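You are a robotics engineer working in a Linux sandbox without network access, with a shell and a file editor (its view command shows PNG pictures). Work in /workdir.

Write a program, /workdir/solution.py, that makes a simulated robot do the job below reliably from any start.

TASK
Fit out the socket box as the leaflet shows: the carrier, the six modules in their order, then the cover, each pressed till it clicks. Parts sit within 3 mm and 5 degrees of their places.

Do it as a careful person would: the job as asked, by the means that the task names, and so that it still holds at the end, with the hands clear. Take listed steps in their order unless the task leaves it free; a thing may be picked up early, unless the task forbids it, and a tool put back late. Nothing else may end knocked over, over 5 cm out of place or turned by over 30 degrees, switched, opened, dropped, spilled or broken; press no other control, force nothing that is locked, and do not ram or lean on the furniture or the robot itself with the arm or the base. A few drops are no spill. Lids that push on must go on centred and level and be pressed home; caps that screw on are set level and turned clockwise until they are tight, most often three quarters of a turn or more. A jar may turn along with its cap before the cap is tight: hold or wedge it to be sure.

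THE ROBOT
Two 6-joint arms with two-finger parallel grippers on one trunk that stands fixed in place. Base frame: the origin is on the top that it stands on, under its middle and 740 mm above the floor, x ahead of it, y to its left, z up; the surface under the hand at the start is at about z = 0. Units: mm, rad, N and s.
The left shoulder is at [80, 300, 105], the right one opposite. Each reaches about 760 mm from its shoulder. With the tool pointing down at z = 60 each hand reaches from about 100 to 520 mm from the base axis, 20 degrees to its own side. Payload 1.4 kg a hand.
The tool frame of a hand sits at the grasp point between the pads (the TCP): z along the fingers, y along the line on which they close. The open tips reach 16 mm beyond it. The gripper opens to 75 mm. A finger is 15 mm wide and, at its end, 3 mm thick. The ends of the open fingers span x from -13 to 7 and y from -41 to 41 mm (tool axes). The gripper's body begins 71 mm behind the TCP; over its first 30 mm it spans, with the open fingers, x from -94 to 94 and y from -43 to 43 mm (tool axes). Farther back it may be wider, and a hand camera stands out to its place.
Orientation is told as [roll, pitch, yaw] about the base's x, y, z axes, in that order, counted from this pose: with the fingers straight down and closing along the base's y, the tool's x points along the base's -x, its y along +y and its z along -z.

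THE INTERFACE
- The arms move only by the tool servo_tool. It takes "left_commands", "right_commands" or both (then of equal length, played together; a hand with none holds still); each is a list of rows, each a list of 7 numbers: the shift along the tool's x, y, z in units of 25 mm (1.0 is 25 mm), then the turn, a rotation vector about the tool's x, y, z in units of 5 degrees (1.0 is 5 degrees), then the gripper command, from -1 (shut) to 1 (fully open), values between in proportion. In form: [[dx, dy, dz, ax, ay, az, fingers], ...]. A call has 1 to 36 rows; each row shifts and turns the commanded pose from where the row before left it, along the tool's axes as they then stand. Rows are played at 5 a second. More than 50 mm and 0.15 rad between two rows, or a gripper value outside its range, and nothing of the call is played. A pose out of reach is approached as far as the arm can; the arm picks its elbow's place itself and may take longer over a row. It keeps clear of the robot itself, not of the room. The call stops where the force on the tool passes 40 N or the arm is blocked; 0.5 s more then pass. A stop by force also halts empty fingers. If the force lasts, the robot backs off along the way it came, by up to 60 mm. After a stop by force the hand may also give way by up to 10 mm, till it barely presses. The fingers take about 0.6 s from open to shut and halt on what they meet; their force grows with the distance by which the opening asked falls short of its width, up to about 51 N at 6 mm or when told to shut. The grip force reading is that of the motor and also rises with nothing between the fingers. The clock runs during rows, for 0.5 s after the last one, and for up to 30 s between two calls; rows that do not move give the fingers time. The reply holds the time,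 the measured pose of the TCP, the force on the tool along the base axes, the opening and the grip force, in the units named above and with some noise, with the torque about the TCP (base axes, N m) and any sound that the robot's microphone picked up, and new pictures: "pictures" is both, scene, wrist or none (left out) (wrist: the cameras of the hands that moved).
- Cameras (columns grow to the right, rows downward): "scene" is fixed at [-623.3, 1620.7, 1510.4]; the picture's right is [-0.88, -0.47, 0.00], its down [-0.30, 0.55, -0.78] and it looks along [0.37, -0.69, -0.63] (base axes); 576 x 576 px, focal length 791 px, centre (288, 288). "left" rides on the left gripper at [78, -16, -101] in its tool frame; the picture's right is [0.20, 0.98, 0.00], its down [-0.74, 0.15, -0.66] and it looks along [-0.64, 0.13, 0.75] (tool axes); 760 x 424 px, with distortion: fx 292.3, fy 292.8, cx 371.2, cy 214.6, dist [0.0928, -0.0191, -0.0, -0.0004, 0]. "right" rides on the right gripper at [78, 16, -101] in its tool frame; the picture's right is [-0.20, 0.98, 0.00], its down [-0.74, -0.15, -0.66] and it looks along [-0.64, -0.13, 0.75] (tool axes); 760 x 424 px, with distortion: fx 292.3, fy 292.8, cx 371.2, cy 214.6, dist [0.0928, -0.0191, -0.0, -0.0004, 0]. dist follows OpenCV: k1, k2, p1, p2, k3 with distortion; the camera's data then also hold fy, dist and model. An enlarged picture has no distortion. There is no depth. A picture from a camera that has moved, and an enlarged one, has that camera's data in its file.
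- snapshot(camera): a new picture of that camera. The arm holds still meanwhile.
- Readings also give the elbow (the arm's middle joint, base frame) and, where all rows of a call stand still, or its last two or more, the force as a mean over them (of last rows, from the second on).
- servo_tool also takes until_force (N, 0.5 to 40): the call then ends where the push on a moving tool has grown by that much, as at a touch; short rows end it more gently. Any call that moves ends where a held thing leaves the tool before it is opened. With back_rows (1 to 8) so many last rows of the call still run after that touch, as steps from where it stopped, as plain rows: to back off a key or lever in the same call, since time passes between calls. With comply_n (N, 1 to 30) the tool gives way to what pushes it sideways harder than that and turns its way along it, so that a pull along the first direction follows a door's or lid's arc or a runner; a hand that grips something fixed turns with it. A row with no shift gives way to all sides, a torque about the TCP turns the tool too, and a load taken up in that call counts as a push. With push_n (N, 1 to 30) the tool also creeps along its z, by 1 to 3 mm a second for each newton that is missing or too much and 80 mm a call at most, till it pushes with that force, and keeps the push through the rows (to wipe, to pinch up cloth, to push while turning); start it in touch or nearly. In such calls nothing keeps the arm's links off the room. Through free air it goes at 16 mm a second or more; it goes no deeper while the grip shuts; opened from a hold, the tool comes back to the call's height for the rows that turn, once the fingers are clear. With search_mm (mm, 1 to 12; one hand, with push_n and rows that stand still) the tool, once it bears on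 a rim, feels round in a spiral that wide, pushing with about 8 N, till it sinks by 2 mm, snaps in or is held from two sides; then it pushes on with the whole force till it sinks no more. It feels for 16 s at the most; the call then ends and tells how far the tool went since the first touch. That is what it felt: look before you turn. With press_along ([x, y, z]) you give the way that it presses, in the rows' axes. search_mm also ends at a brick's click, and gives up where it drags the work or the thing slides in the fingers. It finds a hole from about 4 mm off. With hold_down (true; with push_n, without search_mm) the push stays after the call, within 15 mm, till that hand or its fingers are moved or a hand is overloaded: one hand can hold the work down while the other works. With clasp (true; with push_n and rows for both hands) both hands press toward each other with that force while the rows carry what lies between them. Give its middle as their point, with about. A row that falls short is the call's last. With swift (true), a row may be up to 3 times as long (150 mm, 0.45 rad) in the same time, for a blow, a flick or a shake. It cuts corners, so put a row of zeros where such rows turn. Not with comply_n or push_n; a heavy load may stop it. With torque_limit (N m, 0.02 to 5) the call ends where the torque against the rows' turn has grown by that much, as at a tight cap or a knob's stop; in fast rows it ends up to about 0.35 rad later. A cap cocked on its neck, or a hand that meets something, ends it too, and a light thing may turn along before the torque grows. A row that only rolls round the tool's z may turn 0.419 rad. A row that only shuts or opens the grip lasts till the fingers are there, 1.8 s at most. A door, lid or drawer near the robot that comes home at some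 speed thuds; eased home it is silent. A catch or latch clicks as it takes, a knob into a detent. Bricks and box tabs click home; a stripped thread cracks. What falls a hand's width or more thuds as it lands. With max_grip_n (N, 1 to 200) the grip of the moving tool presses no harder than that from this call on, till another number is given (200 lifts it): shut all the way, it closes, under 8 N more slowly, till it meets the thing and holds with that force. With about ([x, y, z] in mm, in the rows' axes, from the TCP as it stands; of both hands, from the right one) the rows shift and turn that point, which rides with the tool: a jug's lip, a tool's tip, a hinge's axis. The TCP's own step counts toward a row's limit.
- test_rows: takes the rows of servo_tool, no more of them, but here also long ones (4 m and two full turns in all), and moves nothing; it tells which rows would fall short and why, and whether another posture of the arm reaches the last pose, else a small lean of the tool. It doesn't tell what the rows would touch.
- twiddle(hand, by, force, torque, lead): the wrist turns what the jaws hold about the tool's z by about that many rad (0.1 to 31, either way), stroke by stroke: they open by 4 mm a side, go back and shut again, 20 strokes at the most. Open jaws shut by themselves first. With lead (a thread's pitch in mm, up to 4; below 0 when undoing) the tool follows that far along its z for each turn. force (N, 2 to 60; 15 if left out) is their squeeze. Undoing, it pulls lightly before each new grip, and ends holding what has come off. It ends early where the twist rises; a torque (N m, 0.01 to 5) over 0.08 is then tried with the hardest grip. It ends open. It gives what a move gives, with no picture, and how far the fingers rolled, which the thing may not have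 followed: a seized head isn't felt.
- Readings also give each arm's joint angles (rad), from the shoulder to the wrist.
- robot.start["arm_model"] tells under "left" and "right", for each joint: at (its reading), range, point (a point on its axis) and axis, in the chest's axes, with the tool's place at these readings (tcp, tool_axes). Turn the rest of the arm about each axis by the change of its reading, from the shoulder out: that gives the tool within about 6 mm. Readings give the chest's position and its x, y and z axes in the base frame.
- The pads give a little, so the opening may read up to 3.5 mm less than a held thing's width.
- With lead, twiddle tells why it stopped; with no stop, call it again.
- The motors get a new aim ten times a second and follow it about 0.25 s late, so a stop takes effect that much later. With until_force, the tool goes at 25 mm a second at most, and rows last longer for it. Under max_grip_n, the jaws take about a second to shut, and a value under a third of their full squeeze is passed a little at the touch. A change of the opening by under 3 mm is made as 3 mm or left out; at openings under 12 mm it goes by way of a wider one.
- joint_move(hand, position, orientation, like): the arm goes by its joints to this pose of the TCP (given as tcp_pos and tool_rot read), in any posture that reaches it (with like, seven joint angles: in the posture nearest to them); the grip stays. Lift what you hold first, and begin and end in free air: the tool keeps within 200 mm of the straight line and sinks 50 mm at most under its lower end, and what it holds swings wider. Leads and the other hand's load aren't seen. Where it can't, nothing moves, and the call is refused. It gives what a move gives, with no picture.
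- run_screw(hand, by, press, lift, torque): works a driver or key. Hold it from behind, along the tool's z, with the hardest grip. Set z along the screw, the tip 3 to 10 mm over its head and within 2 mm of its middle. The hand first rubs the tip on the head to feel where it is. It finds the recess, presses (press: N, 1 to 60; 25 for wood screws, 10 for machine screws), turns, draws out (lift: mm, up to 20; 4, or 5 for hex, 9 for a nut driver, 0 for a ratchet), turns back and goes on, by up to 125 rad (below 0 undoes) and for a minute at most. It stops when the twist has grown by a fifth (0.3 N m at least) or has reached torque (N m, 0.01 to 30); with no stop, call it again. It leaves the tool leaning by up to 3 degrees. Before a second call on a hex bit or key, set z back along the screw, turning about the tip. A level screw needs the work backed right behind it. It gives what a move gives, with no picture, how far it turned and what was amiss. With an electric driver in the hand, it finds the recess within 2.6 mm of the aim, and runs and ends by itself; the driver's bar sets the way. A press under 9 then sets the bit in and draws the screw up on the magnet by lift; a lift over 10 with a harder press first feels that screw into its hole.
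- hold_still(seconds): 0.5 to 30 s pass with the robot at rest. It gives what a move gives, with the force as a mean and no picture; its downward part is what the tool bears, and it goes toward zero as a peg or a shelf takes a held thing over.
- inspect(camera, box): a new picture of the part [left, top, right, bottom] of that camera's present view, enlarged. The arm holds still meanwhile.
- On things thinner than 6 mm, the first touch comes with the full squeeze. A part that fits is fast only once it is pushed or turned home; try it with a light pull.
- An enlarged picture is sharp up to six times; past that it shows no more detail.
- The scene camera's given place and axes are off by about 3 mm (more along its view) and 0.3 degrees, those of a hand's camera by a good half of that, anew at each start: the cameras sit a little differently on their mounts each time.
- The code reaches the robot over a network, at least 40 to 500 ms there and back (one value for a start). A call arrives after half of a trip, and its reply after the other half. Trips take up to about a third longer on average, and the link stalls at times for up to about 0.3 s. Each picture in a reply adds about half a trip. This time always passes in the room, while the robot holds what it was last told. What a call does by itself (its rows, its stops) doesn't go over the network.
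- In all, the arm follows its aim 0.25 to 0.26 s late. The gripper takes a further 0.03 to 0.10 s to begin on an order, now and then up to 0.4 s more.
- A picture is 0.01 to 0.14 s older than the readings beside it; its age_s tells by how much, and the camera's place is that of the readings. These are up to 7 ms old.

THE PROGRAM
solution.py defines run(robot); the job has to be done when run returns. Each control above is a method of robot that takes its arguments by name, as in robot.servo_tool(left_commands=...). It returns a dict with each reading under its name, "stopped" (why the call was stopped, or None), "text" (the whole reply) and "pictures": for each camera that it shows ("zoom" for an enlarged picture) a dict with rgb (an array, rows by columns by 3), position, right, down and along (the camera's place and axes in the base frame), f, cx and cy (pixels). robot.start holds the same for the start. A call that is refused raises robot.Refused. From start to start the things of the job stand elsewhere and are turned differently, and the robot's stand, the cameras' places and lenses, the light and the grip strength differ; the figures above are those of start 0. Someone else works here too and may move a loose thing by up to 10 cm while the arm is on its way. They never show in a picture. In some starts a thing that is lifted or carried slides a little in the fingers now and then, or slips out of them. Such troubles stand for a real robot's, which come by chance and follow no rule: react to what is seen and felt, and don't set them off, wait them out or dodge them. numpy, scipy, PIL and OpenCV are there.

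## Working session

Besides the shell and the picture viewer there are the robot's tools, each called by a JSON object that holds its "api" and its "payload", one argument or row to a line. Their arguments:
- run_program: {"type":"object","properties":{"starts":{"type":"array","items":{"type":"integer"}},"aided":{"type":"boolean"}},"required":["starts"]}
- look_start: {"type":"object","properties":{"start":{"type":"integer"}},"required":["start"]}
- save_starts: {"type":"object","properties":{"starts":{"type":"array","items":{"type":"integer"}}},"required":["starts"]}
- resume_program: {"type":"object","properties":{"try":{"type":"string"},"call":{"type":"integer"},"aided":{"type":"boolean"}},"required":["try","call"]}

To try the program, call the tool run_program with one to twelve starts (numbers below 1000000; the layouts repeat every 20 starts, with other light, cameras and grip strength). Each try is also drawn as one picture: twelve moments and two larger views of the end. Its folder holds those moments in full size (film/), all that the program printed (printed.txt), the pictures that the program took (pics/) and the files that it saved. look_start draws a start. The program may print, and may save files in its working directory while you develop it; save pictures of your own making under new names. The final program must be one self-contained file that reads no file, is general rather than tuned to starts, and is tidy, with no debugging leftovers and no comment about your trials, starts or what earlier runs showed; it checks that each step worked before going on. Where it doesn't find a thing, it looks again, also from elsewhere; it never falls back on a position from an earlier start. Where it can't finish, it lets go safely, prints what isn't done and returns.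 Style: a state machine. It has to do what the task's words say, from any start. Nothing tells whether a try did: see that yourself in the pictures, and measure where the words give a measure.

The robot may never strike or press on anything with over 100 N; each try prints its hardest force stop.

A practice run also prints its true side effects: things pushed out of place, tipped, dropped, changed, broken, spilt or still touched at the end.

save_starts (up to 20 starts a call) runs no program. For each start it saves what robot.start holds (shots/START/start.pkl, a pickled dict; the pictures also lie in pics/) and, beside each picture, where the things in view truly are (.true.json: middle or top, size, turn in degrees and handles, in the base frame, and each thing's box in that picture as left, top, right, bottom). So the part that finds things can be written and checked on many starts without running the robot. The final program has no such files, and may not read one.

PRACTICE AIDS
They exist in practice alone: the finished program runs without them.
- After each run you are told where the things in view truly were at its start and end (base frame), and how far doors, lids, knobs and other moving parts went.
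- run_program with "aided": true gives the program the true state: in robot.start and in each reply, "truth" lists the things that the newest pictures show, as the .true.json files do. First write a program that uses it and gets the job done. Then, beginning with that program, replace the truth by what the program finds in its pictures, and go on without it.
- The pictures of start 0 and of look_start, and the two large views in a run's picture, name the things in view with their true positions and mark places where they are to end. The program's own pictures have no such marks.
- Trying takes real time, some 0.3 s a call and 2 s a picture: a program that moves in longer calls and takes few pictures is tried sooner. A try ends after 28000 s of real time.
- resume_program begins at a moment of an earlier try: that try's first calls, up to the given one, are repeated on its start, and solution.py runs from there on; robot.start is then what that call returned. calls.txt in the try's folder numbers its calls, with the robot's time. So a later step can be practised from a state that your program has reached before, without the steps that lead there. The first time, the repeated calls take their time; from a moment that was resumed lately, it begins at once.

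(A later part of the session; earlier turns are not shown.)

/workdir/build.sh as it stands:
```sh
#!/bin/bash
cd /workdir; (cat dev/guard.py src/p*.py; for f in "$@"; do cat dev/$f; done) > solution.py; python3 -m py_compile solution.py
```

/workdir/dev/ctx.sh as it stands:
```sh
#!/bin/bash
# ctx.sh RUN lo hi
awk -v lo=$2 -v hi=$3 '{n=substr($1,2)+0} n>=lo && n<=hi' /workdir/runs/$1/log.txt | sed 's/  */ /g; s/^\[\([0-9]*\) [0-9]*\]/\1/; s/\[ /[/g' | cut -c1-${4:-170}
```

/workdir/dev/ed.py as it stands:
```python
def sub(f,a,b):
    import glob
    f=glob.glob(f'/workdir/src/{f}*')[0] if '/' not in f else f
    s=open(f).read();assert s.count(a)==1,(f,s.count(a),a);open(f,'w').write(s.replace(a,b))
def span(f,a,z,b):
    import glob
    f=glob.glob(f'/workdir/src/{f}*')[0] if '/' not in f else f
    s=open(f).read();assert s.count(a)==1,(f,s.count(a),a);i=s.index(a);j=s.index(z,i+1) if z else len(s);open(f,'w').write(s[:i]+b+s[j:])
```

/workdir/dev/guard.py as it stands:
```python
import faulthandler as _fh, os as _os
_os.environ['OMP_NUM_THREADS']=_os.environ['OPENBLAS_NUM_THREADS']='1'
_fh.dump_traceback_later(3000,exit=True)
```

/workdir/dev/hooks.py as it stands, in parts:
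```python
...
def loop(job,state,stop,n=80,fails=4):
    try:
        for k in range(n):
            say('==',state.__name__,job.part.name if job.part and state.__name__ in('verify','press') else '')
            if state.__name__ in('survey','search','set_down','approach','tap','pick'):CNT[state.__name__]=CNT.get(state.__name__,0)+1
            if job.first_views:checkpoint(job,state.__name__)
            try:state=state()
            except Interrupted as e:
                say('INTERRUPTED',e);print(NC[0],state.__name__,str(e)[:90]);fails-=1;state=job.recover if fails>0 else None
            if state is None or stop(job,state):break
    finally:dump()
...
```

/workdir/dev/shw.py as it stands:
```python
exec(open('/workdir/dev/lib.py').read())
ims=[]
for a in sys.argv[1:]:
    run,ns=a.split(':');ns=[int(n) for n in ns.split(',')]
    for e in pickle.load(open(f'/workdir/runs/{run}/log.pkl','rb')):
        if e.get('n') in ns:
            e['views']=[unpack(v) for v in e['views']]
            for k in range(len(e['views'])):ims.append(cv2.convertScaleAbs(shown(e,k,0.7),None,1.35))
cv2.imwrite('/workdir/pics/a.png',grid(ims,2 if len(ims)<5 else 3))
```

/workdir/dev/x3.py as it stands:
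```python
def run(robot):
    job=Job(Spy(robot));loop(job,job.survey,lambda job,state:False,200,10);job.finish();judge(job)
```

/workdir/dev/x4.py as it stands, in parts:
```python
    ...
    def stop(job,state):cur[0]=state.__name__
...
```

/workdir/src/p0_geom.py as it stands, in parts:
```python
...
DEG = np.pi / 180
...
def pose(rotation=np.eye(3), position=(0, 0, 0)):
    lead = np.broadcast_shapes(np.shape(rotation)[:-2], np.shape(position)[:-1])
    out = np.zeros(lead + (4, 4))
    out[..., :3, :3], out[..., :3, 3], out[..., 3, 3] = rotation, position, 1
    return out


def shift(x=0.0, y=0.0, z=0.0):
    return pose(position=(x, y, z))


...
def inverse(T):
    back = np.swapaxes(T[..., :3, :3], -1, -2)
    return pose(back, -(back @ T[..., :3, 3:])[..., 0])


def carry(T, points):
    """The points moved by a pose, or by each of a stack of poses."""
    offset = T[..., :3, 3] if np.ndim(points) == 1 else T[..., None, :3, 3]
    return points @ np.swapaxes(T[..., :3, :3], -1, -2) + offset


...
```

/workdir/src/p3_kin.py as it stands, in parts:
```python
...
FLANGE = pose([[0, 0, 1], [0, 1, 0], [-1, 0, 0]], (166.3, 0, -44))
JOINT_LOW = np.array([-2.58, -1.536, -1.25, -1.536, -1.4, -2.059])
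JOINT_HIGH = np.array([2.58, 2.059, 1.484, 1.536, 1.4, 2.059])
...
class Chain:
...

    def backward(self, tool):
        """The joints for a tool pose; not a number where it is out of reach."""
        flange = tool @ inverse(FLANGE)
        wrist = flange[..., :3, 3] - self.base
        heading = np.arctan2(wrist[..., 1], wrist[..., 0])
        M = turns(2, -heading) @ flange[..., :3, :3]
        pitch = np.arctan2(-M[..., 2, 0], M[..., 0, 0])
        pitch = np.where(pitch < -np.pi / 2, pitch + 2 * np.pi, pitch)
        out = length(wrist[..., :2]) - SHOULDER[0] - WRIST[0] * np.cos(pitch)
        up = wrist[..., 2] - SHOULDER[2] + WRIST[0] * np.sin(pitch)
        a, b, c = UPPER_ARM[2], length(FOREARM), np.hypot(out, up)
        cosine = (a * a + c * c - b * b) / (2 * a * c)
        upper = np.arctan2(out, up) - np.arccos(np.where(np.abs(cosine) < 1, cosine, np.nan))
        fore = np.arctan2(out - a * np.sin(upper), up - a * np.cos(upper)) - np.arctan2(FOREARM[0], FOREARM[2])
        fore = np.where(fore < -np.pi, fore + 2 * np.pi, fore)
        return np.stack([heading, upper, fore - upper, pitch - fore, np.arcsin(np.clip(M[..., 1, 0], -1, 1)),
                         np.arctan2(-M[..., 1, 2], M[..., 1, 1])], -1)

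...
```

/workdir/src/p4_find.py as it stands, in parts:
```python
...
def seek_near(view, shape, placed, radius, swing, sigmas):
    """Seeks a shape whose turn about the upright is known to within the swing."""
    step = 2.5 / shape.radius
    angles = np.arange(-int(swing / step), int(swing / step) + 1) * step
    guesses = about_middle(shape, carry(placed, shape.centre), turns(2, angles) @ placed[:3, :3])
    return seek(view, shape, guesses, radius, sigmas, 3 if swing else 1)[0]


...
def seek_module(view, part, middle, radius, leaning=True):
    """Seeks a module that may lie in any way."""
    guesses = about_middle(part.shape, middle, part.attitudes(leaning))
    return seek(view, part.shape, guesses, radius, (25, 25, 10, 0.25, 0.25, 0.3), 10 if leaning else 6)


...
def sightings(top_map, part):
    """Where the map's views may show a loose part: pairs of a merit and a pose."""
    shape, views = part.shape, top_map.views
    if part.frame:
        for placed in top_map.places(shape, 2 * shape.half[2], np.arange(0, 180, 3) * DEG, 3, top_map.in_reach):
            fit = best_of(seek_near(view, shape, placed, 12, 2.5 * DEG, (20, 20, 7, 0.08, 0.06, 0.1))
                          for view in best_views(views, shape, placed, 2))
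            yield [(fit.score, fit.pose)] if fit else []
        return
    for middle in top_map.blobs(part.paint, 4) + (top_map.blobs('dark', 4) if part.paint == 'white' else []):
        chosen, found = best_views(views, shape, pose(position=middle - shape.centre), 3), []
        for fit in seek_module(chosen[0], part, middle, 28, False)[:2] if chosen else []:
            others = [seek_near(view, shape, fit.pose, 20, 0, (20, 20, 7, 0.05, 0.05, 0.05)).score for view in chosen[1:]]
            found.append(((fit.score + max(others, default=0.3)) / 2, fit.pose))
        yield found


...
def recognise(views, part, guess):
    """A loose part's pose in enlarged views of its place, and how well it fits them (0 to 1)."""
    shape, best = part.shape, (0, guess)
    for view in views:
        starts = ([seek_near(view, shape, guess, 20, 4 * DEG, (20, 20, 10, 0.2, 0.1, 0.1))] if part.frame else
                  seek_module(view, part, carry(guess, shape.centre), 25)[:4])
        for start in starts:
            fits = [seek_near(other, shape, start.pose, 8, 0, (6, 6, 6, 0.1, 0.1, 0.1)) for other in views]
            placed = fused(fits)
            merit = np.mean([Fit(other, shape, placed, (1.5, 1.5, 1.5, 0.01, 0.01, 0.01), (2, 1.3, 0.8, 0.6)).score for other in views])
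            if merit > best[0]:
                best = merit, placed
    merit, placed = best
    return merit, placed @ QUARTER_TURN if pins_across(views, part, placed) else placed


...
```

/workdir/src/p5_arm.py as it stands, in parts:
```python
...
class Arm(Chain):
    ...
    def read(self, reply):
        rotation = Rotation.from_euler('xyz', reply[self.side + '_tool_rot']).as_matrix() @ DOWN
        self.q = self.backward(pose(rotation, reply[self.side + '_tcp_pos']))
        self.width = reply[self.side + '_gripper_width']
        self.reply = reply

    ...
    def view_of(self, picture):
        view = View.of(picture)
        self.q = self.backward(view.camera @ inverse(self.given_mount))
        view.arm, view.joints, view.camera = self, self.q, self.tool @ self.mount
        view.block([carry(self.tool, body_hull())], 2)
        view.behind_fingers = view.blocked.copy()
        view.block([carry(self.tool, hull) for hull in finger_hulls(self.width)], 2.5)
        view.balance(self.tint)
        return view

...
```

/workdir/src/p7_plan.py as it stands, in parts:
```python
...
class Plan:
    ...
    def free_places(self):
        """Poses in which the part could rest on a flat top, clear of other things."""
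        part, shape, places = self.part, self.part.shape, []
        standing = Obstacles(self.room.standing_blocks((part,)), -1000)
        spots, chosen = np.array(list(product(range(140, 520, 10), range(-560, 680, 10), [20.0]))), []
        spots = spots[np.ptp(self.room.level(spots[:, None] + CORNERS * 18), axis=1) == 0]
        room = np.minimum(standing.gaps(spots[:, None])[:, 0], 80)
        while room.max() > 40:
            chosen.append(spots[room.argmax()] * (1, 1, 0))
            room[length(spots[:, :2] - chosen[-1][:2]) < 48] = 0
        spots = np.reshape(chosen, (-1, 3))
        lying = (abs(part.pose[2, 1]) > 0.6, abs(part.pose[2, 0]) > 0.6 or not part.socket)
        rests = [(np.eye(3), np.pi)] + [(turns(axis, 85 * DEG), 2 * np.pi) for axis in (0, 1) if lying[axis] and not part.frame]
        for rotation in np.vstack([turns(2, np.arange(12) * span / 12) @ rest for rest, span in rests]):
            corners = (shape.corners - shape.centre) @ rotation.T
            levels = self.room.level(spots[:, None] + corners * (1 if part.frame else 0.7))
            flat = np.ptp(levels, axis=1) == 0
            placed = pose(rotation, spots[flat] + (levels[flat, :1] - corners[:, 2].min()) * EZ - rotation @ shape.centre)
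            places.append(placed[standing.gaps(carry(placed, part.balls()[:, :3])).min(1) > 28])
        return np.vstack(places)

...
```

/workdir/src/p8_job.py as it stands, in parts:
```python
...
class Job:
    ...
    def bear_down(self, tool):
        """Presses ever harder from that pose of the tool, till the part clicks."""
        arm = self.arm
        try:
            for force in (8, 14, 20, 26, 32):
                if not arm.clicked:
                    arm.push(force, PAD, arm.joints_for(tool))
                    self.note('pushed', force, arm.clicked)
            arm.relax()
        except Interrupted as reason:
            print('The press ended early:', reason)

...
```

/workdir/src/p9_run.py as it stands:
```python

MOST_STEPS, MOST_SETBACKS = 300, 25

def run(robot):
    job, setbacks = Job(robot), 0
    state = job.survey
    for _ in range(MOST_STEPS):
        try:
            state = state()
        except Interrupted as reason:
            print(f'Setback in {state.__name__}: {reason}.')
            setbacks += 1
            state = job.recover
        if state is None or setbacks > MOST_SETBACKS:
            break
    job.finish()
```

```bash
cd /workdir; cat > /tmp/e.py <<'E'
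exec(open('/workdir/dev/ed.py').read())
sub('p3','''    def backward(self, tool):
        """The joints for a tool pose; not a number where it is out of reach."""''','''    def backward(self, tool, stretched=False):
        """The joints for a tool pose; where it is out of reach, not a number or else those of the stretched arm."""''')
sub('p3','np.where(np.abs(cosine) < 1, cosine, np.nan)','np.where(np.abs(cosine) < 1, cosine, 1 if stretched else np.nan)')
sub('p3','-1.536, -1.25, -1.536','-1.536, -1.16, -1.536')
sub('p5',"self.backward(pose(rotation, reply[self.side + '_tcp_pos']))","self.backward(pose(rotation, reply[self.side + '_tcp_pos']), True)")
sub('p5',"self.backward(view.camera @ inverse(self.given_mount))","self.backward(view.camera @ inverse(self.given_mount), True)")
sub('p7',"abs(part.pose[2, 0]) > 0.6 or not part.socket)","part.pose[2, 2] < 0.6 or not part.socket)")
sub('p9',"except Interrupted as reason:","except (Interrupted, np.linalg.LinAlgError) as reason:")
sub('p9',"MOST_STEPS, MOST_SETBACKS = 300, 25","MOST_STEPS, MOST_SETBACKS, MOST_SEARCHES = 300, 25, 5")
sub('p9',"setbacks > MOST_SETBACKS:","setbacks > MOST_SETBACKS or job.searches >= MOST_SEARCHES:")
E
python3 /tmp/e.py; dev/ctx.sh 022_start33 120 150 170; cat dev/lib.py | head -80
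```

```text
120 study black 0.70 [-1.7 0.5 -0.1] tilt 86/85 yaw -1
120 box [-0.1 0.4 -0.5] yaw -0.1
120 leaflet [7.9 -9. 0. ] yaw -0.7
120 coverboard [1.9 1.4 -0.5] yaw 179.3
120 moduleboard [-0.2 1.2 -0.5] yaw -179.9
120 missing []
120 left [0.5 -0.4 0.2 -0.7 -2.9 -3. ] [-1. 0.3 0.1 -0.1 0.1 -0. ] [-0.4 8.1 -1.4 0.8 -0.5 0. ]
120 right [0.1 -0.2 0.2 2.4 -1.3 -1.1] [-1.3 0.4 -0.5 0.1 -0.2 -0. ] [12.2 4.2 -5.2 -0.3 -0.6 0. ]
120 == choose 
120 CHOICE carrier left cost 0.5 lean 0 tool tilt 1 seat 0.3607885272202147
120 == pick 
125 watch carrier 0.70 [-0.6 -0.8 -0.2 -0.9 0.4 -0.2] [0.2 -0.3 2.4] tilt 0/0 yaw -0
128 watch carrier 0.40 [-14.4 8.7 -0.1 -1. 0.2 0.5] [10.3 43.7 2.2] tilt 1/0 yaw 0
128 INTERRUPTED the carrier is not as it was
128 == recover 
129 == choose 
129 == recheck 
133 study carrier 0.42 [11.3 48.3 1.3] tilt 1/0 yaw -0
133 == choose 
133 CHOICE carrier left cost 0.9 lean 10 tool tilt 10 seat 0.35988152733906376
133 == pick 
135 watch carrier 0.45 [2. 1.5 2.3 -2.2 0.5 0.4] [10.3 50.6 3.7] tilt 2/0 yaw -0
135 INTERRUPTED the carrier is not as it was
135 == recover 
136 == choose 
136 == recheck 
141 study carrier 0.46 [10.5 48.2 1.7] tilt 1/0 yaw -0
141 == choose 
141 CHOICE carrier left cost 1.3 lean 10 tool tilt 10 seat 0.35988152733906376
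141 == pick 
143 watch carrier 0.38 [-0.7 -0.4 3.3 -2.6 -0.8 0.2] [10.7 47.5 5. ] tilt 2/0 yaw 0
143 INTERRUPTED the carrier is not as it was
143 == recover 
144 == choose 
144 == recheck 
148 study carrier 0.36 [8.5 47.6 4.7] tilt 1/0 yaw -0
148 == choose 
148 == search 
import os,glob,json,pickle,time,sys
os.environ['OMP_NUM_THREADS']=os.environ['OPENBLAS_NUM_THREADS']='1'
for _f in sorted(glob.glob('/workdir/src/p*.py')): exec(compile(open(_f).read(),_f,'exec'))
cv2.setNumThreads(1)
np.set_printoptions(precision=2,suppress=True,linewidth=190)
LAY=[0,1,2,6,7,9,11,12,13,19]
def truth(s):
    T={}
    for c in('scene','left','right'):
        for t in json.load(open(f'/workdir/shots/{s%20}/pics/000_{c}.true.json'))['things']:
            n=t['name'];T[n.split()[-1] if n in('socket box','socket strip leaflet') else n.split()[1]+'board' if 'board' in n else n.split()[0]]=t
    return T
def szooms(s): return dict(zip(['box','carrier','cover','board','leaflet'],sorted(glob.glob(f'/workdir/runs/008_start{s}/pics/*zoom.png'))))
def loadpic(f):
    p=json.load(open(f[:-4]+'.json'));p['rgb']=cv2.imread(f)[:,:,::-1].copy();return p
def loadpng(f): return View.of(loadpic(f))
def bgr(v,sc=1): return cv2.resize(np.clip(v.image[:,:,::-1],0,255).astype(np.uint8),None,fx=sc,fy=sc,interpolation=cv2.INTER_CUBIC if sc>=1 else cv2.INTER_AREA)
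def draw(v,m,T,sc=1,im=None,col=(0,255,0)):
    if im is None: im=bgr(v,sc)
    X=inverse(v.camera)@T
    ok=~m.hides(m.points,inverse(X)[:3,3])
    for p,d in zip(m.points[ok],m.tangents[ok]):
        P=carry(X,np.array([p-d*.7,p+d*.7]))
        if P[0,2]<20:continue
        a,b=(v.project(P)+.5)*sc-.5
        if abs(a).max()<5000: cv2.line(im,tuple((a*16).astype(int)),tuple((b*16).astype(int)),col,1,cv2.LINE_AA,4)
    return im
def label(im,t,y=14): cv2.putText(im,t,(3,y),0,0.45,(0,0,0),3);cv2.putText(im,t,(3,y),0,0.45,(0,255,255),1);return im
def grid(ims,cols):
    h=max(i.shape[0] for i in ims);w=max(i.shape[1] for i in ims);m=np.zeros((-(-len(ims)//cols)*h,cols*w,3),np.uint8)
    for k,i in enumerate(ims):m[k//cols*h:k//cols*h+i.shape[0],k%cols*w:k%cols*w+i.shape[1]]=i
    return m
def loadlog(run):
    L=[e for e in pickle.load(open(f'/workdir/runs/{run}/log.pkl','rb')) if 'pic' in e]
    for e in L:e['pic']['rgb']=cv2.imdecode(e['pic']['rgb'],1)
    return L
def bundle(make,D,obs,reaches,prior=(30,30,30,.2,.2,.2),quiet=False):
    """obs: [view,pose]; fits the dims in D"""
    D=dict(D);free=list(D);n=len(free)
    for reach in reaches:
        m=make(**D);dP=[]
        cnt=None
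        ends=lambda m:np.array(m.lines)
        E0=ends(m);sp=None
        # per-point line index and fraction
        li=[];fr=[];k=0
        for j,(a,b) in enumerate(m.lines):
            c=1
            t=(m.points[k]-a)@(b-a)/((b-a)@(b-a));c=int(round(.5/t))
            li+=[j]*c;fr+=[(i+.5)/c for i in range(c)];k+=c
        li=np.array(li);fr=np.array(fr)[:,None]
        for k in free:
            dE=(ends(make(**{**D,k:D[k]+.001}))-E0)/.001;dP.append(dE[li,0]*(1-fr)+dE[li,1]*fr)
        dP=np.array(dP);A=np.eye(n)*.3;b=np.zeros(n);sc=[]
        for o in obs:
            f=Fit(o[0],m,o[1],prior,[reach,reach],False);o[1]=f.pose;sc.append(f.edges)
            r,Jp=f.misses();Jd=(dP[:,f.index]*Jp[:,:3]).sum(2).T
            s=max(reach/o[0].grain(f.pose[:3,3]),.9);w=np.sqrt(f.strength/(1+(r/(.7*s))**2))/s
            Jp=np.vstack([Jp*w[:,None],np.diag(1/np.array(prior))]);Jd=np.vstack([Jd*w[:,None],np.zeros((6,n))]);r=np.r_[r*w,np.zeros(6)]
            Q,_=np.linalg.qr(Jp);Jd-=Q@(Q.T@Jd);r=r-Q@(Q.T@r);A+=Jd.T@Jd;b+=Jd.T@r
        for k,x in zip(free,-np.linalg.solve(A,b)):D[k]+=x
    sd=np.sqrt(np.diag(np.linalg.inv(A)))
    print(' '.join(f'{k}={D[k]:.2f}({e:.2f})' for k,e in zip(free,sd)),'scores',np.percentile(sc,[0,10,50,90]))
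    return D
def read_pose(r,side): return pose(Rotation.from_euler('xyz',r[side+'_tool_rot']).as_matrix()@DOWN,r[side+'_tcp_pos'])
def mount(side,s=0):
    st=pickle.load(open(f'/workdir/shots/{s%20}/start.pkl','rb'));return inverse(read_pose(st,side))@View.of(st['pictures'][side]).camera
MOUNT={s:mount(s) for s in('left','right')}
def handview(p,side,w):
    v=View.of(p);T=v.camera@inverse(MOUNT[side]);v.block([carry(T,h) for h in finger_hulls(w)+[body_hull()]],2.5);v.side=side;v.q=Chain(side).backward(T);return v
def sweepviews(run,n=16):
    fs=sorted(glob.glob(f'/workdir/runs/{run}/pics/*left.png')+glob.glob(f'/workdir/runs/{run}/pics/*right.png'))
    return [handview(loadpic(f),'left' if 'left' in f else 'right',0) for f in fs if '/000_' not in f][:n]
def unpack(d):
    v=View.__new__(View);v.screens=[];v.__dict__.update(d);v.image=cv2.imdecode(d['image'],1).astype(np.float32)
    for k in('blocked','behind_fingers'):
        if d.get(k) is not None:setattr(v,k,cv2.imdecode(d[k],0))
    return v
def runlog(run,tags=None):
    L=[e for e in pickle.load(open(f'/workdir/runs/{run}/log.pkl','rb')) if tags is None or e['tag'] in tags]
```

```bash
cd /workdir; dev/ctx.sh 022_start33 148 200 170 | head -30; python3 dev/shw.py 022_start33:125,128,133,135,141,148
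```

```text
148 study carrier 0.36 [8.5 47.6 4.7] tilt 1/0 yaw -0
148 == choose 
148 == search 
189 study carrier 0.76 [0.1 1.1 1.6] tilt 1/0 yaw -1
189 == choose 
189 CHOICE carrier left cost 1.1 lean 10 tool tilt 9 seat 0.38374696944360254
189 == pick 
192 watch carrier 0.72 [0.5 1.5 -0.7 -0.7 0.3 0.4] [-1.2 1.9 0.9] tilt 1/0 yaw -0
195 watch carrier 0.72 [0.3 -0.5 -0.4 0.1 0.1 0.1] [-0.7 2.1 0.5] tilt 1/0 yaw 0
197 down [-0.8 -0.3 -1. ]
198 grip 50.8 51.8
200 hold carrier 0.73 0.61 [0.8 -0. 0.3 0. 0.3 -0.1] inhand [2.7 -0.7 19. ] [-0.1 -57.3 0.1]
200 == carry 
200 == approach 
```

View /workdir/pics/a.png

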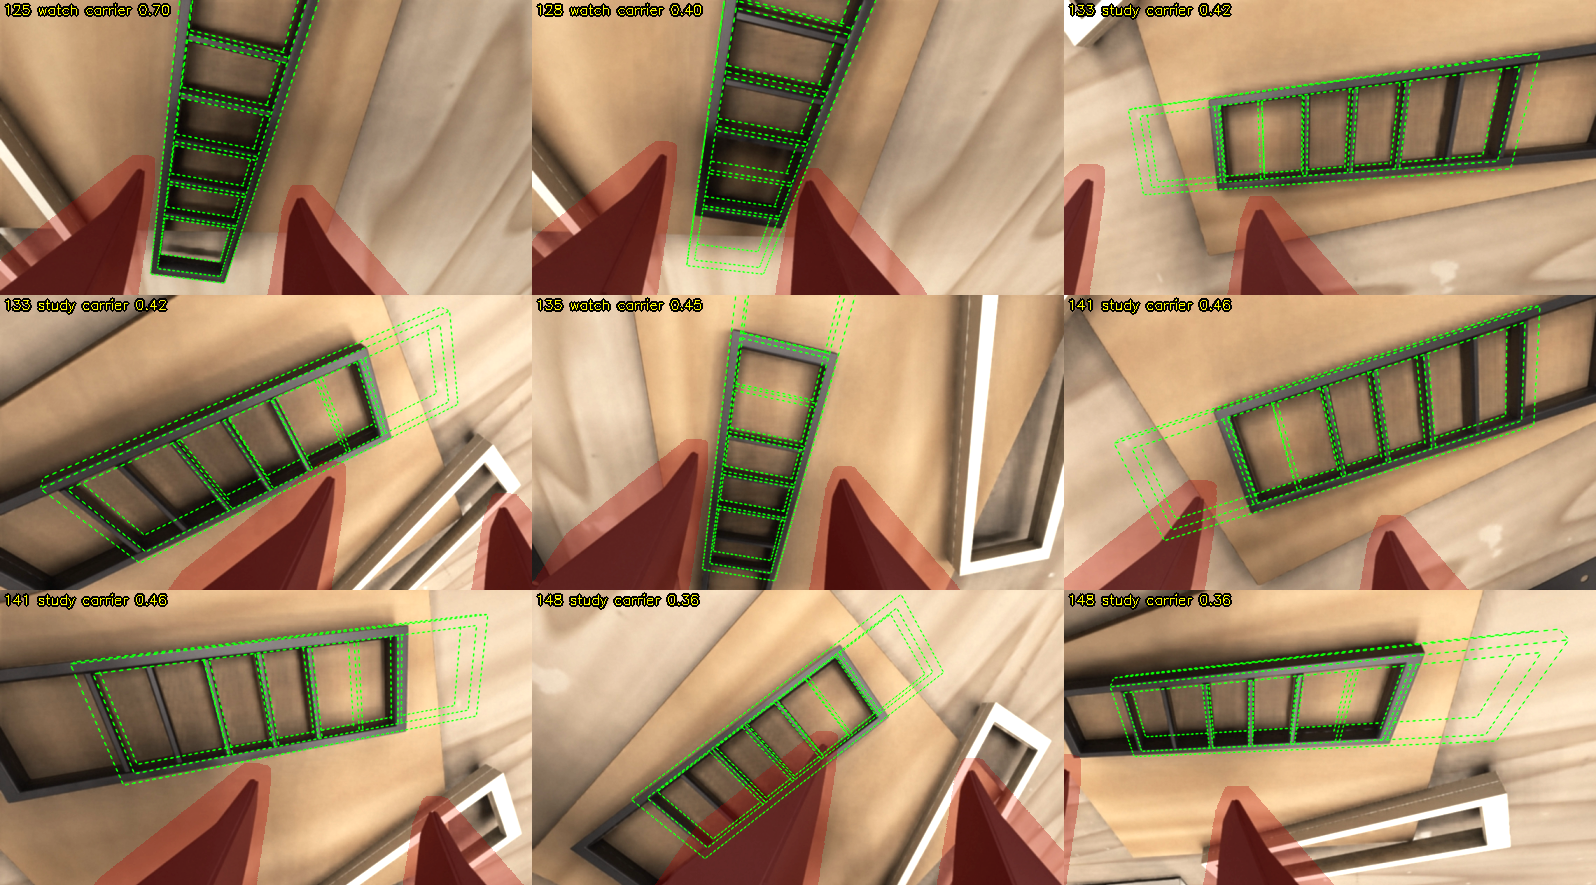

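```bash
cd /workdir; cat > /tmp/e.py <<'E'
exec(open('/workdir/dev/ed.py').read())
sub('p4','''        starts = ([seek_near(view, shape, guess, 20, 4 * DEG, (20, 20, 10, 0.2, 0.1, 0.1))] if part.frame else
                  seek_module(view, part, carry(guess, shape.centre), 25)[:4])
''','''        if part.frame:
            starts = [seek_near(view, shape, guess @ shift(along), 20, 4 * DEG, (20, 20, 10, 0.2, 0.1, 0.1))
                      for along in (0, -36, 36, -72, 72)]
        else:
            starts = seek_module(view, part, carry(guess, shape.centre), 25)[:4]
''')
sub('dev/hooks.py',"if state is None or stop(job,state):break","if state is None or stop(job,state) or job.searches>=MOST_SEARCHES:break")
E
sed -i "s#sub('dev/hooks#sub('/workdir/dev/hooks#" /tmp/e.py; python3 /tmp/e.py; ./build.sh hooks.py x3.py
```

```text
(no output)
```

{"api": "run_program", "payload": {
  "starts": [38,40,41,42,43,44,45,46,47,48,49,50],
  "aided": true
}}

```text
start 38: the program ran to its end; ended at 1483 s after 835 calls; force stops 0; side effects: none; picture: runs/024_start38/film.png
truly, at the start (base frame, mm): socket box middle [248.0, 35.0, 29.0], turned 179.0 degrees; carrier frame middle [212.0, 253.0, 16.0], turned 56.0 degrees; white power socket middle [393.0, -270.0, 25.0], turned -93.0 degrees; black rocker module middle [166.0, -291.0, 17.0], turned -180.0 degrees; yellow charger module middle [249.0, -274.0, 20.0], turned 88.0 degrees; blue dimmer module middle [228.0, -161.0, 20.0], turned 93.0 degrees; red power socket middle [340.0, -100.0, 26.0], turned 138.0 degrees; cover frame middle [333.0, 333.0, 19.0], turned -84.0 degrees; socket cover board middle [282.0, 327.0, 5.0], turned -84.0 degrees; socket module board middle [280.0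, -220.0, 5.0], turned -90.0 degrees; socket strip leaflet middle [527.0, 103.0, 133.0], turned -91.0 degrees
truly, at the end (base frame, mm): socket box middle [248.0, 36.0, 29.0], turned 179.0 degrees; carrier frame middle [248.0, 36.0, 59.0], turned -1.0 degrees; white power socket middle [318.0, 34.0, 61.0], turned -2.0 degrees; black rocker module middle [283.0, 35.0, 62.0], turned 179.0 degrees; yellow charger module middle [259.0, 35.0, 61.0], turned 179.0 degrees; green pilot light middle [236.0, 36.0, 63.0], turned 178.0 degrees; blue dimmer module middle [212.0, 36.0, 64.0], turned -2.0 degrees; red power socket middle [178.0, 38.0, 61.0], turned 178.0 degrees; cover frame middle [248.0, 36.0, 68.0], turned -2.0 degrees; socket cover board middle [282.0, 327.0, 5.0], turned -84.0 degrees; socket module board middle [280.0, -220.0, 5.0], turned -90.0 degrees
294 pick the fingers did not get round the black rocker
297 pick the black rocker is not as it was
501 pick the fingers did not close on the yellow charger
506 pick the yellow charger is not as it was
All parts are fitted.
JUDGE ok 11111111 states {'survey': 1, 'pick': 32, 'approach': 8, 'set_down': 9}

start 40: the program ran to its end; ended at 1066 s after 617 calls; force stops 0; side effects: none; picture: runs/024_start40/film.png
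truly, at the start (base frame, mm): socket box middle [244.0, 71.0, 29.0], turned -44.0 degrees; carrier frame middle [175.0, 425.0, 16.0], turned -20.0 degrees; white power socket middle [302.0, -226.0, 28.0], turned 18.0 degrees; black rocker module middle [367.0, -287.0, 20.0], turned -16.0 degrees; yellow charger module middle [267.0, -337.0, 20.0], turned -159.0 degrees; green pilot light middle [383.0, -189.0, 20.0], turned 91.0 degrees; blue dimmer module middle [173.0, -153.0, 17.0], turned -180.0 degrees; red power socket middle [173.0, -259.0, 25.0], turned -178.0 degrees; cover frame middle [324.0, 377.0, 19.0], turned -94.0 degrees; socket module board middle [286.0, -246.0, 5.0], turned -90.0 degrees; socket cover board middle [272.0, 381.0, 5.0], turned -94.0 degrees; socket strip leaflet middle [518.0, 85.0, 133.0], turned -91.0 degrees
truly, at the end (base frame, mm): socket box middle [244.0, 71.0, 29.0], turned -44.0 degrees; carrier frame middle [244.0, 71.0, 59.0], turned -44.0 degrees; white power socket middle [193.0, 120.0, 61.0], turned -44.0 degrees; black rocker module middle [218.0, 96.0, 62.0], turned -44.0 degrees; yellow charger module middle [236.0, 80.0, 61.0], turned -43.0 degrees; green pilot light middle [252.0, 63.0, 62.0], turned -44.0 degrees; blue dimmer module middle [269.0, 47.0, 64.0], turned 137.0 degrees; red power socket middle [295.0, 23.0, 61.0], turned 136.0 degrees; cover frame middle [244.0, 71.0, 68.0], turned 136.0 degrees; socket cover board middle [272.0, 381.0, 5.0], turned -94.0 degrees; socket module board middle [286.0, -246.0, 5.0], turned -90.0 degrees
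All parts are fitted.
JUDGE ok 11111111 states {'survey': 1, 'pick': 13, 'approach': 8, 'set_down': 5}

start 41: the program ran to its end; ended at 972 s after 590 calls; force stops 0; side effects: none; picture: runs/024_start41/film.png
truly, at the start (base frame, mm): socket box middle [315.0, 24.0, 29.0], turned -130.0 degrees; carrier frame middle [238.0, 281.0, 16.0], turned 144.0 degrees; white power socket middle [400.0, -332.0, 28.0], turned 165.0 degrees; black rocker module middle [229.0, -170.0, 20.0], turned 163.0 degrees; yellow charger module middle [293.0, -194.0, 20.0], turned 120.0 degrees; green pilot light middle [380.0, -195.0, 29.0], turned -90.0 degrees; blue dimmer module middle [336.0, -291.0, 20.0], turned 12.0 degrees; red power socket middle [254.0, -275.0, 28.0], turned 135.0 degrees; cover frame middle [439.0, 385.0, 19.0], turned 54.0 degrees; socket cover board middle [333.0, 322.0, 5.0], turned -93.0 degrees; socket module board middle [330.0, -270.0, 5.0], turned -90.0 degrees; socket strip leaflet middle [574.0, 39.0, 133.0], turned -88.0 degrees
truly, at the end (base frame, mm): socket box middle [315.0, 24.0, 29.0], turned -130.0 degrees; carrier frame middle [315.0, 24.0, 59.0], turned -130.0 degrees; white power socket middle [360.0, 78.0, 61.0], turned -130.0 degrees; black rocker module middle [338.0, 51.0, 62.0], turned -130.0 degrees; yellow charger module middle [323.0, 33.0, 61.0], turned -130.0 degrees; green pilot light middle [307.0, 15.0, 63.0], turned -130.0 degrees; blue dimmer module middle [293.0, -3.0, 64.0], turned -129.0 degrees; red power socket middle [270.0, -30.0, 61.0], turned -130.0 degrees; cover frame middle [315.0, 24.0, 68.0], turned 50.0 degrees; socket cover board middle [333.0, 322.0, 5.0],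 turned -93.0 degrees; socket module board middle [330.0, -270.0, 5.0], turned -90.0 degrees
All parts are fitted.
JUDGE ok 11111111 states {'survey': 1, 'pick': 12, 'approach': 8, 'set_down': 4}

start 42: the program ran to its end; ended at 2062 s after 1564 calls; force stops 0; side effects: none; picture: runs/024_start42/film.png
truly, at the start (base frame, mm): socket box middle [279.0, 11.0, 29.0], turned 176.0 degrees; carrier frame middle [225.0, 257.0, 16.0], turned 7.0 degrees; white power socket middle [387.0, -310.0, 28.0], turned 7.0 degrees; yellow charger module middle [243.0, -358.0, 20.0], turned 164.0 degrees; green pilot light middle [316.0, -182.0, 20.0], turned -116.0 degrees; blue dimmer module middle [442.0, -196.0, 17.0], turned 0.0 degrees; red power socket middle [259.0, -279.0, 28.0], turned 61.0 degrees; cover frame middle [406.0, 422.0, 19.0], turned 54.0 degrees; socket module board middle [330.0, -270.0, 5.0], turned -90.0 degrees; socket cover board middle [325.0, 340.0, 5.0], turned -89.0 degrees; socket strip leaflet middle [570.0, 20.0, 133.0], turned -90.0 degrees
truly, at the end (base frame, mm): socket box middle [283.0, 11.0, 29.0], turned 177.0 degrees; carrier frame middle [283.0, 11.0, 59.0], turned -3.0 degrees; white power socket middle [352.0, 7.0, 61.0], turned -4.0 degrees; red power socket middle [212.0, -120.0, 19.0], turned 150.0 degrees; cover frame middle [406.0, 422.0, 19.0], turned 54.0 degrees; socket cover board middle [325.0, 340.0, 5.0], turned -89.0 degrees; socket module board middle [330.0, -270.0, 5.0], turned -90.0 degrees
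655 lower the red socket did not go in
774 lower the red socket did not go in
895 lower the red socket did not go in
1018 lower the red socket did not go in
1118 lower the red socket did not go in
1216 lower the red socket did not go in
1315 lower the red socket did not go in
1415 lower the red socket did not go in
1515 lower the red socket did not go in
1553 lower the red socket did not go in
Not fitted: red socket, cover.
JUDGE ['red socket [ -6.  134.5] -42.0 yaw -27.0 tilt 0', 'cover [-101.3 -416.9] -49.0 yaw 57.0 tilt 0'] 11111100 states {'survey': 1, 'pick': 15, 'approach': 16, 'set_down': 8}

start 43: the program ran to its end; ended at 1051 s after 596 calls; force stops 0; side effects: none; picture: runs/024_start43/film.png
truly, at the start (base frame, mm): socket box middle [278.0, -32.0, 29.0], turned 2.0 degrees; carrier frame middle [267.0, 339.0, 16.0], turned 109.0 degrees; white power socket middle [383.0, -428.0, 26.0], turned 147.0 degrees; black rocker module middle [381.0, -213.0, 20.0], turned 38.0 degrees; yellow charger module middle [293.0, -399.0, 20.0], turned -20.0 degrees; green pilot light middle [431.0, -276.0, 17.0], turned 2.0 degrees; blue dimmer module middle [432.0, -343.0, 17.0], turned 2.0 degrees; red power socket middle [332.0, -317.0, 28.0], turned 106.0 degrees; cover frame middle [437.0, 319.0, 19.0], turned -140.0 degrees; socket cover board middle [341.0, 296.0, 5.0], turned -90.0 degrees; socket module board middle [320.0, -309.0, 5.0], turned -88.0 degrees; socket strip leaflet middle [570.0, -30.0, 133.0], turned -90.0 degrees
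truly, at the end (base frame, mm): socket box middle [278.0, -32.0, 29.0], turned 2.0 degrees; carrier frame middle [278.0, -32.0, 59.0], turned -178.0 degrees; white power socket middle [208.0, -34.0, 61.0], turned -178.0 degrees; black rocker module middle [243.0, -33.0, 62.0], turned -178.0 degrees; yellow charger module middle [267.0, -32.0, 61.0], turned -178.0 degrees; green pilot light middle [290.0, -32.0, 62.0], turned -178.0 degrees; blue dimmer module middle [314.0, -31.0, 64.0], turned -178.0 degrees; red power socket middle [348.0, -29.0, 61.0], turned -178.0 degrees; cover frame middle [278.0, -32.0, 68.0], turned -178.0 degrees; socket module board middle [320.0, -309.0, 5.0], turned -88.0 degrees; socket cover board middle [341.0, 296.0, 5.0], turned -90.0 degrees
All parts are fitted.
JUDGE ok 11111111 states {'survey': 1, 'pick': 12, 'approach': 8, 'search': 1, 'set_down': 4}

start 44: the program ran to its end; ended at 976 s after 626 calls; force stops 0; side effects: none; picture: runs/024_start44/film.png
truly, at the start (base frame, mm): socket box middle [315.0, 17.0, 29.0], turned 60.0 degrees; carrier frame middle [248.0, 306.0, 16.0], turned -112.0 degrees; white power socket middle [390.0, -208.0, 28.0], turned -18.0 degrees; black rocker module middle [219.0, -382.0, 16.0], turned -180.0 degrees; yellow charger module middle [280.0, -340.0, 28.0], turned -90.0 degrees; green pilot light middle [347.0, -289.0, 20.0], turned -87.0 degrees; blue dimmer module middle [245.0, -191.0, 20.0], turned -125.0 degrees; red power socket middle [254.0, -286.0, 28.0], turned -18.0 degrees; cover frame middle [424.0, 391.0, 19.0], turned 75.0 degrees; socket cover board middle [332.0, 327.0, 5.0], turned -95.0 degrees; socket module board middle [330.0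, -270.0, 5.0], turned -90.0 degrees; socket strip leaflet middle [576.0, 11.0, 133.0], turned -90.0 degrees
truly, at the end (base frame, mm): socket box middle [315.0, 17.0, 29.0], turned 60.0 degrees; carrier frame middle [315.0, 17.0, 59.0], turned -120.0 degrees; white power socket middle [280.0, -44.0, 61.0], turned 60.0 degrees; black rocker module middle [297.0, -14.0, 62.0], turned -120.0 degrees; yellow charger module middle [309.0, 6.0, 61.0], turned 60.0 degrees; green pilot light middle [321.0, 27.0, 62.0], turned -120.0 degrees; blue dimmer module middle [333.0, 47.0, 64.0], turned -120.0 degrees; red power socket middle [350.0, 77.0, 61.0], turned 60.0 degrees; cover frame middle [315.0, 17.0, 68.0], turned 60.0 degrees; socket cover board middle [332.0, 327.0, 5.0], turned -95.0 degrees; socket module board middle [330.0, -270.0, 5.0], turned -90.0 degrees
All parts are fitted.
JUDGE ok 11111111 states {'survey': 1, 'pick': 12, 'approach': 8, 'set_down': 4}

start 45: the program ran to its end; ended at 1069 s after 582 calls; force stops 0; side effects: none; picture: runs/024_start45/film.png
truly, at the start (base frame, mm): socket box middle [267.0, 134.0, 29.0], turned -176.0 degrees; carrier frame middle [253.0, 432.0, 16.0], turned 52.0 degrees; white power socket middle [343.0, -325.0, 28.0], turned 104.0 degrees; black rocker module middle [284.0, -147.0, 20.0], turned -129.0 degrees; yellow charger module middle [428.0, -279.0, 16.0], turned 16.0 degrees; green pilot light middle [228.0, -116.0, 20.0], turned 164.0 degrees; blue dimmer module middle [351.0, -99.0, 17.0], turned 92.0 degrees; red power socket middle [262.0, -289.0, 28.0], turned 146.0 degrees; cover frame middle [438.0, 412.0, 19.0], turned -53.0 degrees; socket cover board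 middle [329.0, 386.0, 5.0], turned -92.0 degrees; socket module board middle [314.0, -221.0, 5.0], turned -88.0 degrees; socket strip leaflet middle [564.0, -20.0, 133.0], turned -90.0 degrees
truly, at the end (base frame, mm): socket box middle [267.0, 134.0, 29.0], turned -176.0 degrees; carrier frame middle [267.0, 134.0, 59.0], turned 4.0 degrees; white power socket middle [337.0, 139.0, 61.0], turned -176.0 degrees; black rocker module middle [302.0, 136.0, 62.0], turned -176.0 degrees; yellow charger module middle [279.0, 134.0, 61.0], turned -176.0 degrees; green pilot light middle [256.0, 133.0, 62.0], turned 4.0 degrees; blue dimmer module middle [232.0, 131.0, 64.0], turned -176.0 degrees; red power socket middle [197.0, 128.0, 61.0], turned -176.0 degrees; cover frame middle [267.0, 134.0, 68.0], turned -176.0 degrees; socket cover board middle [329.0, 386.0, 5.0], turned -92.0 degrees; socket module board middle [314.0, -221.0, 5.0], turned -88.0 degrees
All parts are fitted.
JUDGE ok 11111111 states {'survey': 1, 'pick': 15, 'approach': 8, 'set_down': 7}

start 46: the program ran to its end; ended at 1299 s after 641 calls; force stops 0; side effects: none; picture: runs/024_start46/film.png
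truly, at the start (base frame, mm): socket box middle [286.0, 192.0, 29.0], turned -10.0 degrees; carrier frame middle [239.0, 449.0, 16.0], turned 3.0 degrees; white power socket middle [380.0, -140.0, 28.0], turned -90.0 degrees; black rocker module middle [423.0, -66.0, 20.0], turned 99.0 degrees; yellow charger module middle [294.0, -187.0, 18.0], turned -105.0 degrees; green pilot light middle [359.0, -11.0, 20.0], turned -70.0 degrees; blue dimmer module middle [368.0, 51.0, 15.0], turned 90.0 degrees; red power socket middle [311.0, -75.0, 28.0], turned -69.0 degrees; cover frame middle [250.0, 609.0, 19.0], turned 112.0 degrees; socket strip leaflet middle [574.0, 159.0, 133.0], turned -87.0 degrees; socket module board middle [330.0, -70.0, 5.0], turned -90.0 degrees; socket cover board middle [325.0, 543.0, 5.0], turned -85.0 degrees
truly, at the end (base frame, mm): socket box middle [286.0, 192.0, 29.0], turned -10.0 degrees; carrier frame middle [286.0, 192.0, 59.0], turned -10.0 degrees; white power socket middle [217.0, 204.0, 61.0], turned -10.0 degrees; black rocker module middle [251.0, 198.0, 62.0], turned 170.0 degrees; yellow charger module middle [275.0, 194.0, 61.0], turned -10.0 degrees; green pilot light middle [298.0, 190.0, 62.0], turned 170.0 degrees; blue dimmer module middle [321.0, 186.0, 64.0], turned 170.0 degrees; red power socket middle [355.0, 180.0, 61.0], turned -10.0 degrees; cover frame middle [286.0, 192.0, 68.0], turned -10.0 degrees; socket cover board middle [325.0, 543.0, 5.0], turned -85.0 degrees
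302 pick the yellow charger is not as it was
All parts are fitted.
JUDGE ok 11111111 states {'survey': 1, 'pick': 18, 'approach': 8, 'set_down': 6, 'search': 1}

start 47: the program ran to its end; ended at 1311 s after 685 calls; force stops 0; side effects: none; picture: runs/024_start47/film.png
truly, at the start (base frame, mm): socket box middle [297.0, -65.0, 29.0], turned -16.0 degrees; carrier frame middle [267.0, 238.0, 16.0], turned -88.0 degrees; white power socket middle [435.0, -401.0, 25.0], turned 10.0 degrees; black rocker module middle [261.0, -260.0, 19.0], turned 76.0 degrees; yellow charger module middle [229.0, -453.0, 20.0], turned -58.0 degrees; green pilot light middle [396.0, -481.0, 20.0], turned -67.0 degrees; blue dimmer module middle [304.0, -472.0, 20.0], turned -88.0 degrees; red power socket middle [353.0, -381.0, 28.0], turned 119.0 degrees; cover frame middle [436.0, 257.0, 18.0], turned 148.0 degrees; socket cover board middle [319.0, 240.0, 5.0], turned -88.0 degrees; socket module board middle [322.0, -378.0, 5.0], turned -94.0 degrees; socket strip leaflet middle [569.0, -76.0, 133.0], turned -92.0 degrees
truly, at the end (base frame, mm): socket box middle [297.0, -65.0, 29.0], turned -16.0 degrees; carrier frame middle [297.0, -65.0, 59.0], turned -16.0 degrees; white power socket middle [230.0, -45.0, 61.0], turned -16.0 degrees; black rocker module middle [263.0, -55.0, 62.0], turned 164.0 degrees; yellow charger module middle [286.0, -62.0, 61.0], turned 164.0 degrees; green pilot light middle [308.0, -68.0, 62.0], turned 164.0 degrees; blue dimmer module middle [331.0, -75.0, 64.0], turned 164.0 degrees; red power socket middle [364.0, -85.0, 61.0], turned 164.0 degrees; cover frame middle [297.0, -65.0, 68.0], turned 164.0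 degrees; socket module board middle [323.0, -378.0, 5.0], turned -94.0 degrees; socket cover board middle [319.0, 240.0, 5.0], turned -88.0 degrees
348 pick the fingers did not get round the yellow charger
369 pick the fingers did not get round the yellow charger
432 pick the fingers did not get round the green pilot light
All parts are fitted.
JUDGE ok 11111111 states {'survey': 1, 'pick': 15, 'approach': 8, 'set_down': 4, 'search': 1}

start 48: the program ran to its end; ended at 1163 s after 578 calls; force stops 0; side effects: none; picture: runs/024_start48/film.png
truly, at the start (base frame, mm): socket box middle [296.0, -37.0, 29.0], turned -132.0 degrees; carrier frame middle [246.0, 291.0, 16.0], turned 75.0 degrees; white power socket middle [201.0, -428.0, 24.0], turned 175.0 degrees; black rocker module middle [327.0, -380.0, 20.0], turned 11.0 degrees; yellow charger module middle [395.0, -267.0, 20.0], turned -125.0 degrees; green pilot light middle [258.0, -255.0, 20.0], turned -50.0 degrees; blue dimmer module middle [404.0, -375.0, 20.0], turned 88.0 degrees; red power socket middle [264.0, -353.0, 28.0], turned -167.0 degrees; cover frame middle [381.0, 298.0, 19.0], turned -92.0 degrees; socket cover board middle [329.0, 300.0, 5.0], turned -92.0 degrees; socket module board middle [322.0, -323.0, 5.0], turned -91.0 degrees; socket strip leaflet middle [574.0, -99.0, 133.0], turned -85.0 degrees
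truly, at the end (base frame, mm): socket box middle [296.0, -37.0, 29.0], turned -132.0 degrees; carrier frame middle [296.0, -37.0, 59.0], turned 48.0 degrees; white power socket middle [342.0, 15.0, 61.0], turned -132.0 degrees; black rocker module middle [319.0, -11.0, 62.0], turned -132.0 degrees; yellow charger module middle [303.0, -28.0, 61.0], turned -132.0 degrees; green pilot light middle [288.0, -46.0, 62.0], turned -131.0 degrees; blue dimmer module middle [272.0, -64.0, 64.0], turned -132.0 degrees; red power socket middle [249.0, -89.0, 61.0], turned -132.0 degrees; cover frame middle [296.0, -37.0, 68.0], turned -132.0 degrees; socket module board middle [322.0, -323.0, 5.0], turned -91.0 degrees; socket cover board middle [329.0, 300.0, 5.0], turned -92.0 degrees
All parts are fitted.
JUDGE ok 11111111 states {'survey': 1, 'pick': 12, 'approach': 8, 'set_down': 4}

start 49: the program ran to its end; ended at 2016 s after 1358 calls; force stops 0; side effects: none; picture: runs/024_start49/film.png
truly, at the start (base frame, mm): socket box middle [293.0, 83.0, 29.0], turned -93.0 degrees; carrier frame middle [161.0, 301.0, 13.0], turned -91.0 degrees; white power socket middle [365.0, -318.0, 28.0], turned 166.0 degrees; black rocker module middle [271.0, -116.0, 20.0], turned 102.0 degrees; yellow charger module middle [380.0, -192.0, 20.0], turned 37.0 degrees; green pilot light middle [269.0, -213.0, 20.0], turned 85.0 degrees; blue dimmer module middle [180.0, -108.0, 17.0], turned 177.0 degrees; red power socket middle [190.0, -186.0, 28.0], turned 178.0 degrees; cover frame middle [394.0, 423.0, 18.0], turned -23.0 degrees; socket module board middle [286.0, -212.0, 5.0], turned -93.0 degrees; socket cover board middle [275.0, 377.0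, 5.0], turned -92.0 degrees; socket strip leaflet middle [525.0, 77.0, 133.0], turned -92.0 degrees
truly, at the end (base frame, mm): socket box middle [293.0, 83.0, 29.0], turned -93.0 degrees; carrier frame middle [293.0, 83.0, 59.0], turned -93.0 degrees; white power socket middle [297.0, 153.0, 61.0], turned -93.0 degrees; black rocker module middle [295.0, 118.0, 62.0], turned -93.0 degrees; yellow charger module middle [294.0, 95.0, 61.0], turned -93.0 degrees; green pilot light middle [293.0, 71.0, 62.0], turned -93.0 degrees; blue dimmer module middle [291.0, 48.0, 64.0], turned -93.0 degrees; red power socket middle [290.0, 13.0, 61.0], turned -93.0 degrees; cover frame middle [293.0, 83.0, 68.0], turned -93.0 degrees; socket cover board middle [275.0, 377.0, 5.0], turned -92.0 degrees; socket module board middle [286.0, -212.0, 5.0], turned -93.0 degrees
381 lower the black rocker did not go in
429 lower the black rocker did not go in
481 lower the black rocker did not go in
556 lower the black rocker did not go in
622 lower the black rocker did not go in
733 lower the black rocker did not go in
894 lower the yellow charger did not go in
940 lower the yellow charger did not go in
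1099 set_down the arm fell short
All parts are fitted.
JUDGE ok 11111111 states {'survey': 1, 'pick': 12, 'approach': 16, 'set_down': 5}

start 50: the program ran to its end; ended at 1105 s after 664 calls; force stops 0; side effects: none; picture: runs/024_start50/film.png
truly, at the start (base frame, mm): socket box middle [304.0, -31.0, 29.0], turned -8.0 degrees; carrier frame middle [228.0, 200.0, 16.0], turned -177.0 degrees; white power socket middle [226.0, -247.0, 28.0], turned -75.0 degrees; black rocker module middle [312.0, -377.0, 20.0], turned -143.0 degrees; yellow charger module middle [268.0, -436.0, 20.0], turned -13.0 degrees; green pilot light middle [436.0, -337.0, 17.0], turned 2.0 degrees; blue dimmer module middle [346.0, -287.0, 20.0], turned 78.0 degrees; red power socket middle [213.0, -333.0, 25.0], turned -78.0 degrees; cover frame middle [344.0, 401.0, 19.0], turned -98.0 degrees; socket cover board middle [321.0, 309.0, 5.0], turned -83.0 degrees; socket module board middle [326.0, -321.0, 5.0], turned -85.0 degrees; socket strip leaflet middle [564.0, -80.0, 133.0], turned -90.0 degrees
truly, at the end (base frame, mm): socket box middle [304.0, -31.0, 29.0], turned -8.0 degrees; carrier frame middle [304.0, -31.0, 59.0], turned 172.0 degrees; white power socket middle [234.0, -21.0, 61.0], turned 172.0 degrees; black rocker module middle [269.0, -26.0, 62.0], turned 172.0 degrees; yellow charger module middle [292.0, -30.0, 61.0], turned 172.0 degrees; green pilot light middle [315.0, -33.0, 62.0], turned 172.0 degrees; blue dimmer module middle [338.0, -37.0, 64.0], turned 172.0 degrees; red power socket middle [373.0, -42.0, 61.0], turned -8.0 degrees; cover frame middle [304.0, -31.0, 68.0], turned 171.0 degrees; socket module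 board middle [326.0, -321.0, 5.0], turned -85.0 degrees; socket cover board middle [321.0, 309.0, 5.0], turned -83.0 degrees
172 pick stopped in row 9 (right hand): the held thing left the tool; the commanded pose is now the
All parts are fitted.
JUDGE ok 11111111 states {'survey': 1, 'pick': 13, 'approach': 8, 'search': 1, 'set_down': 4}
```

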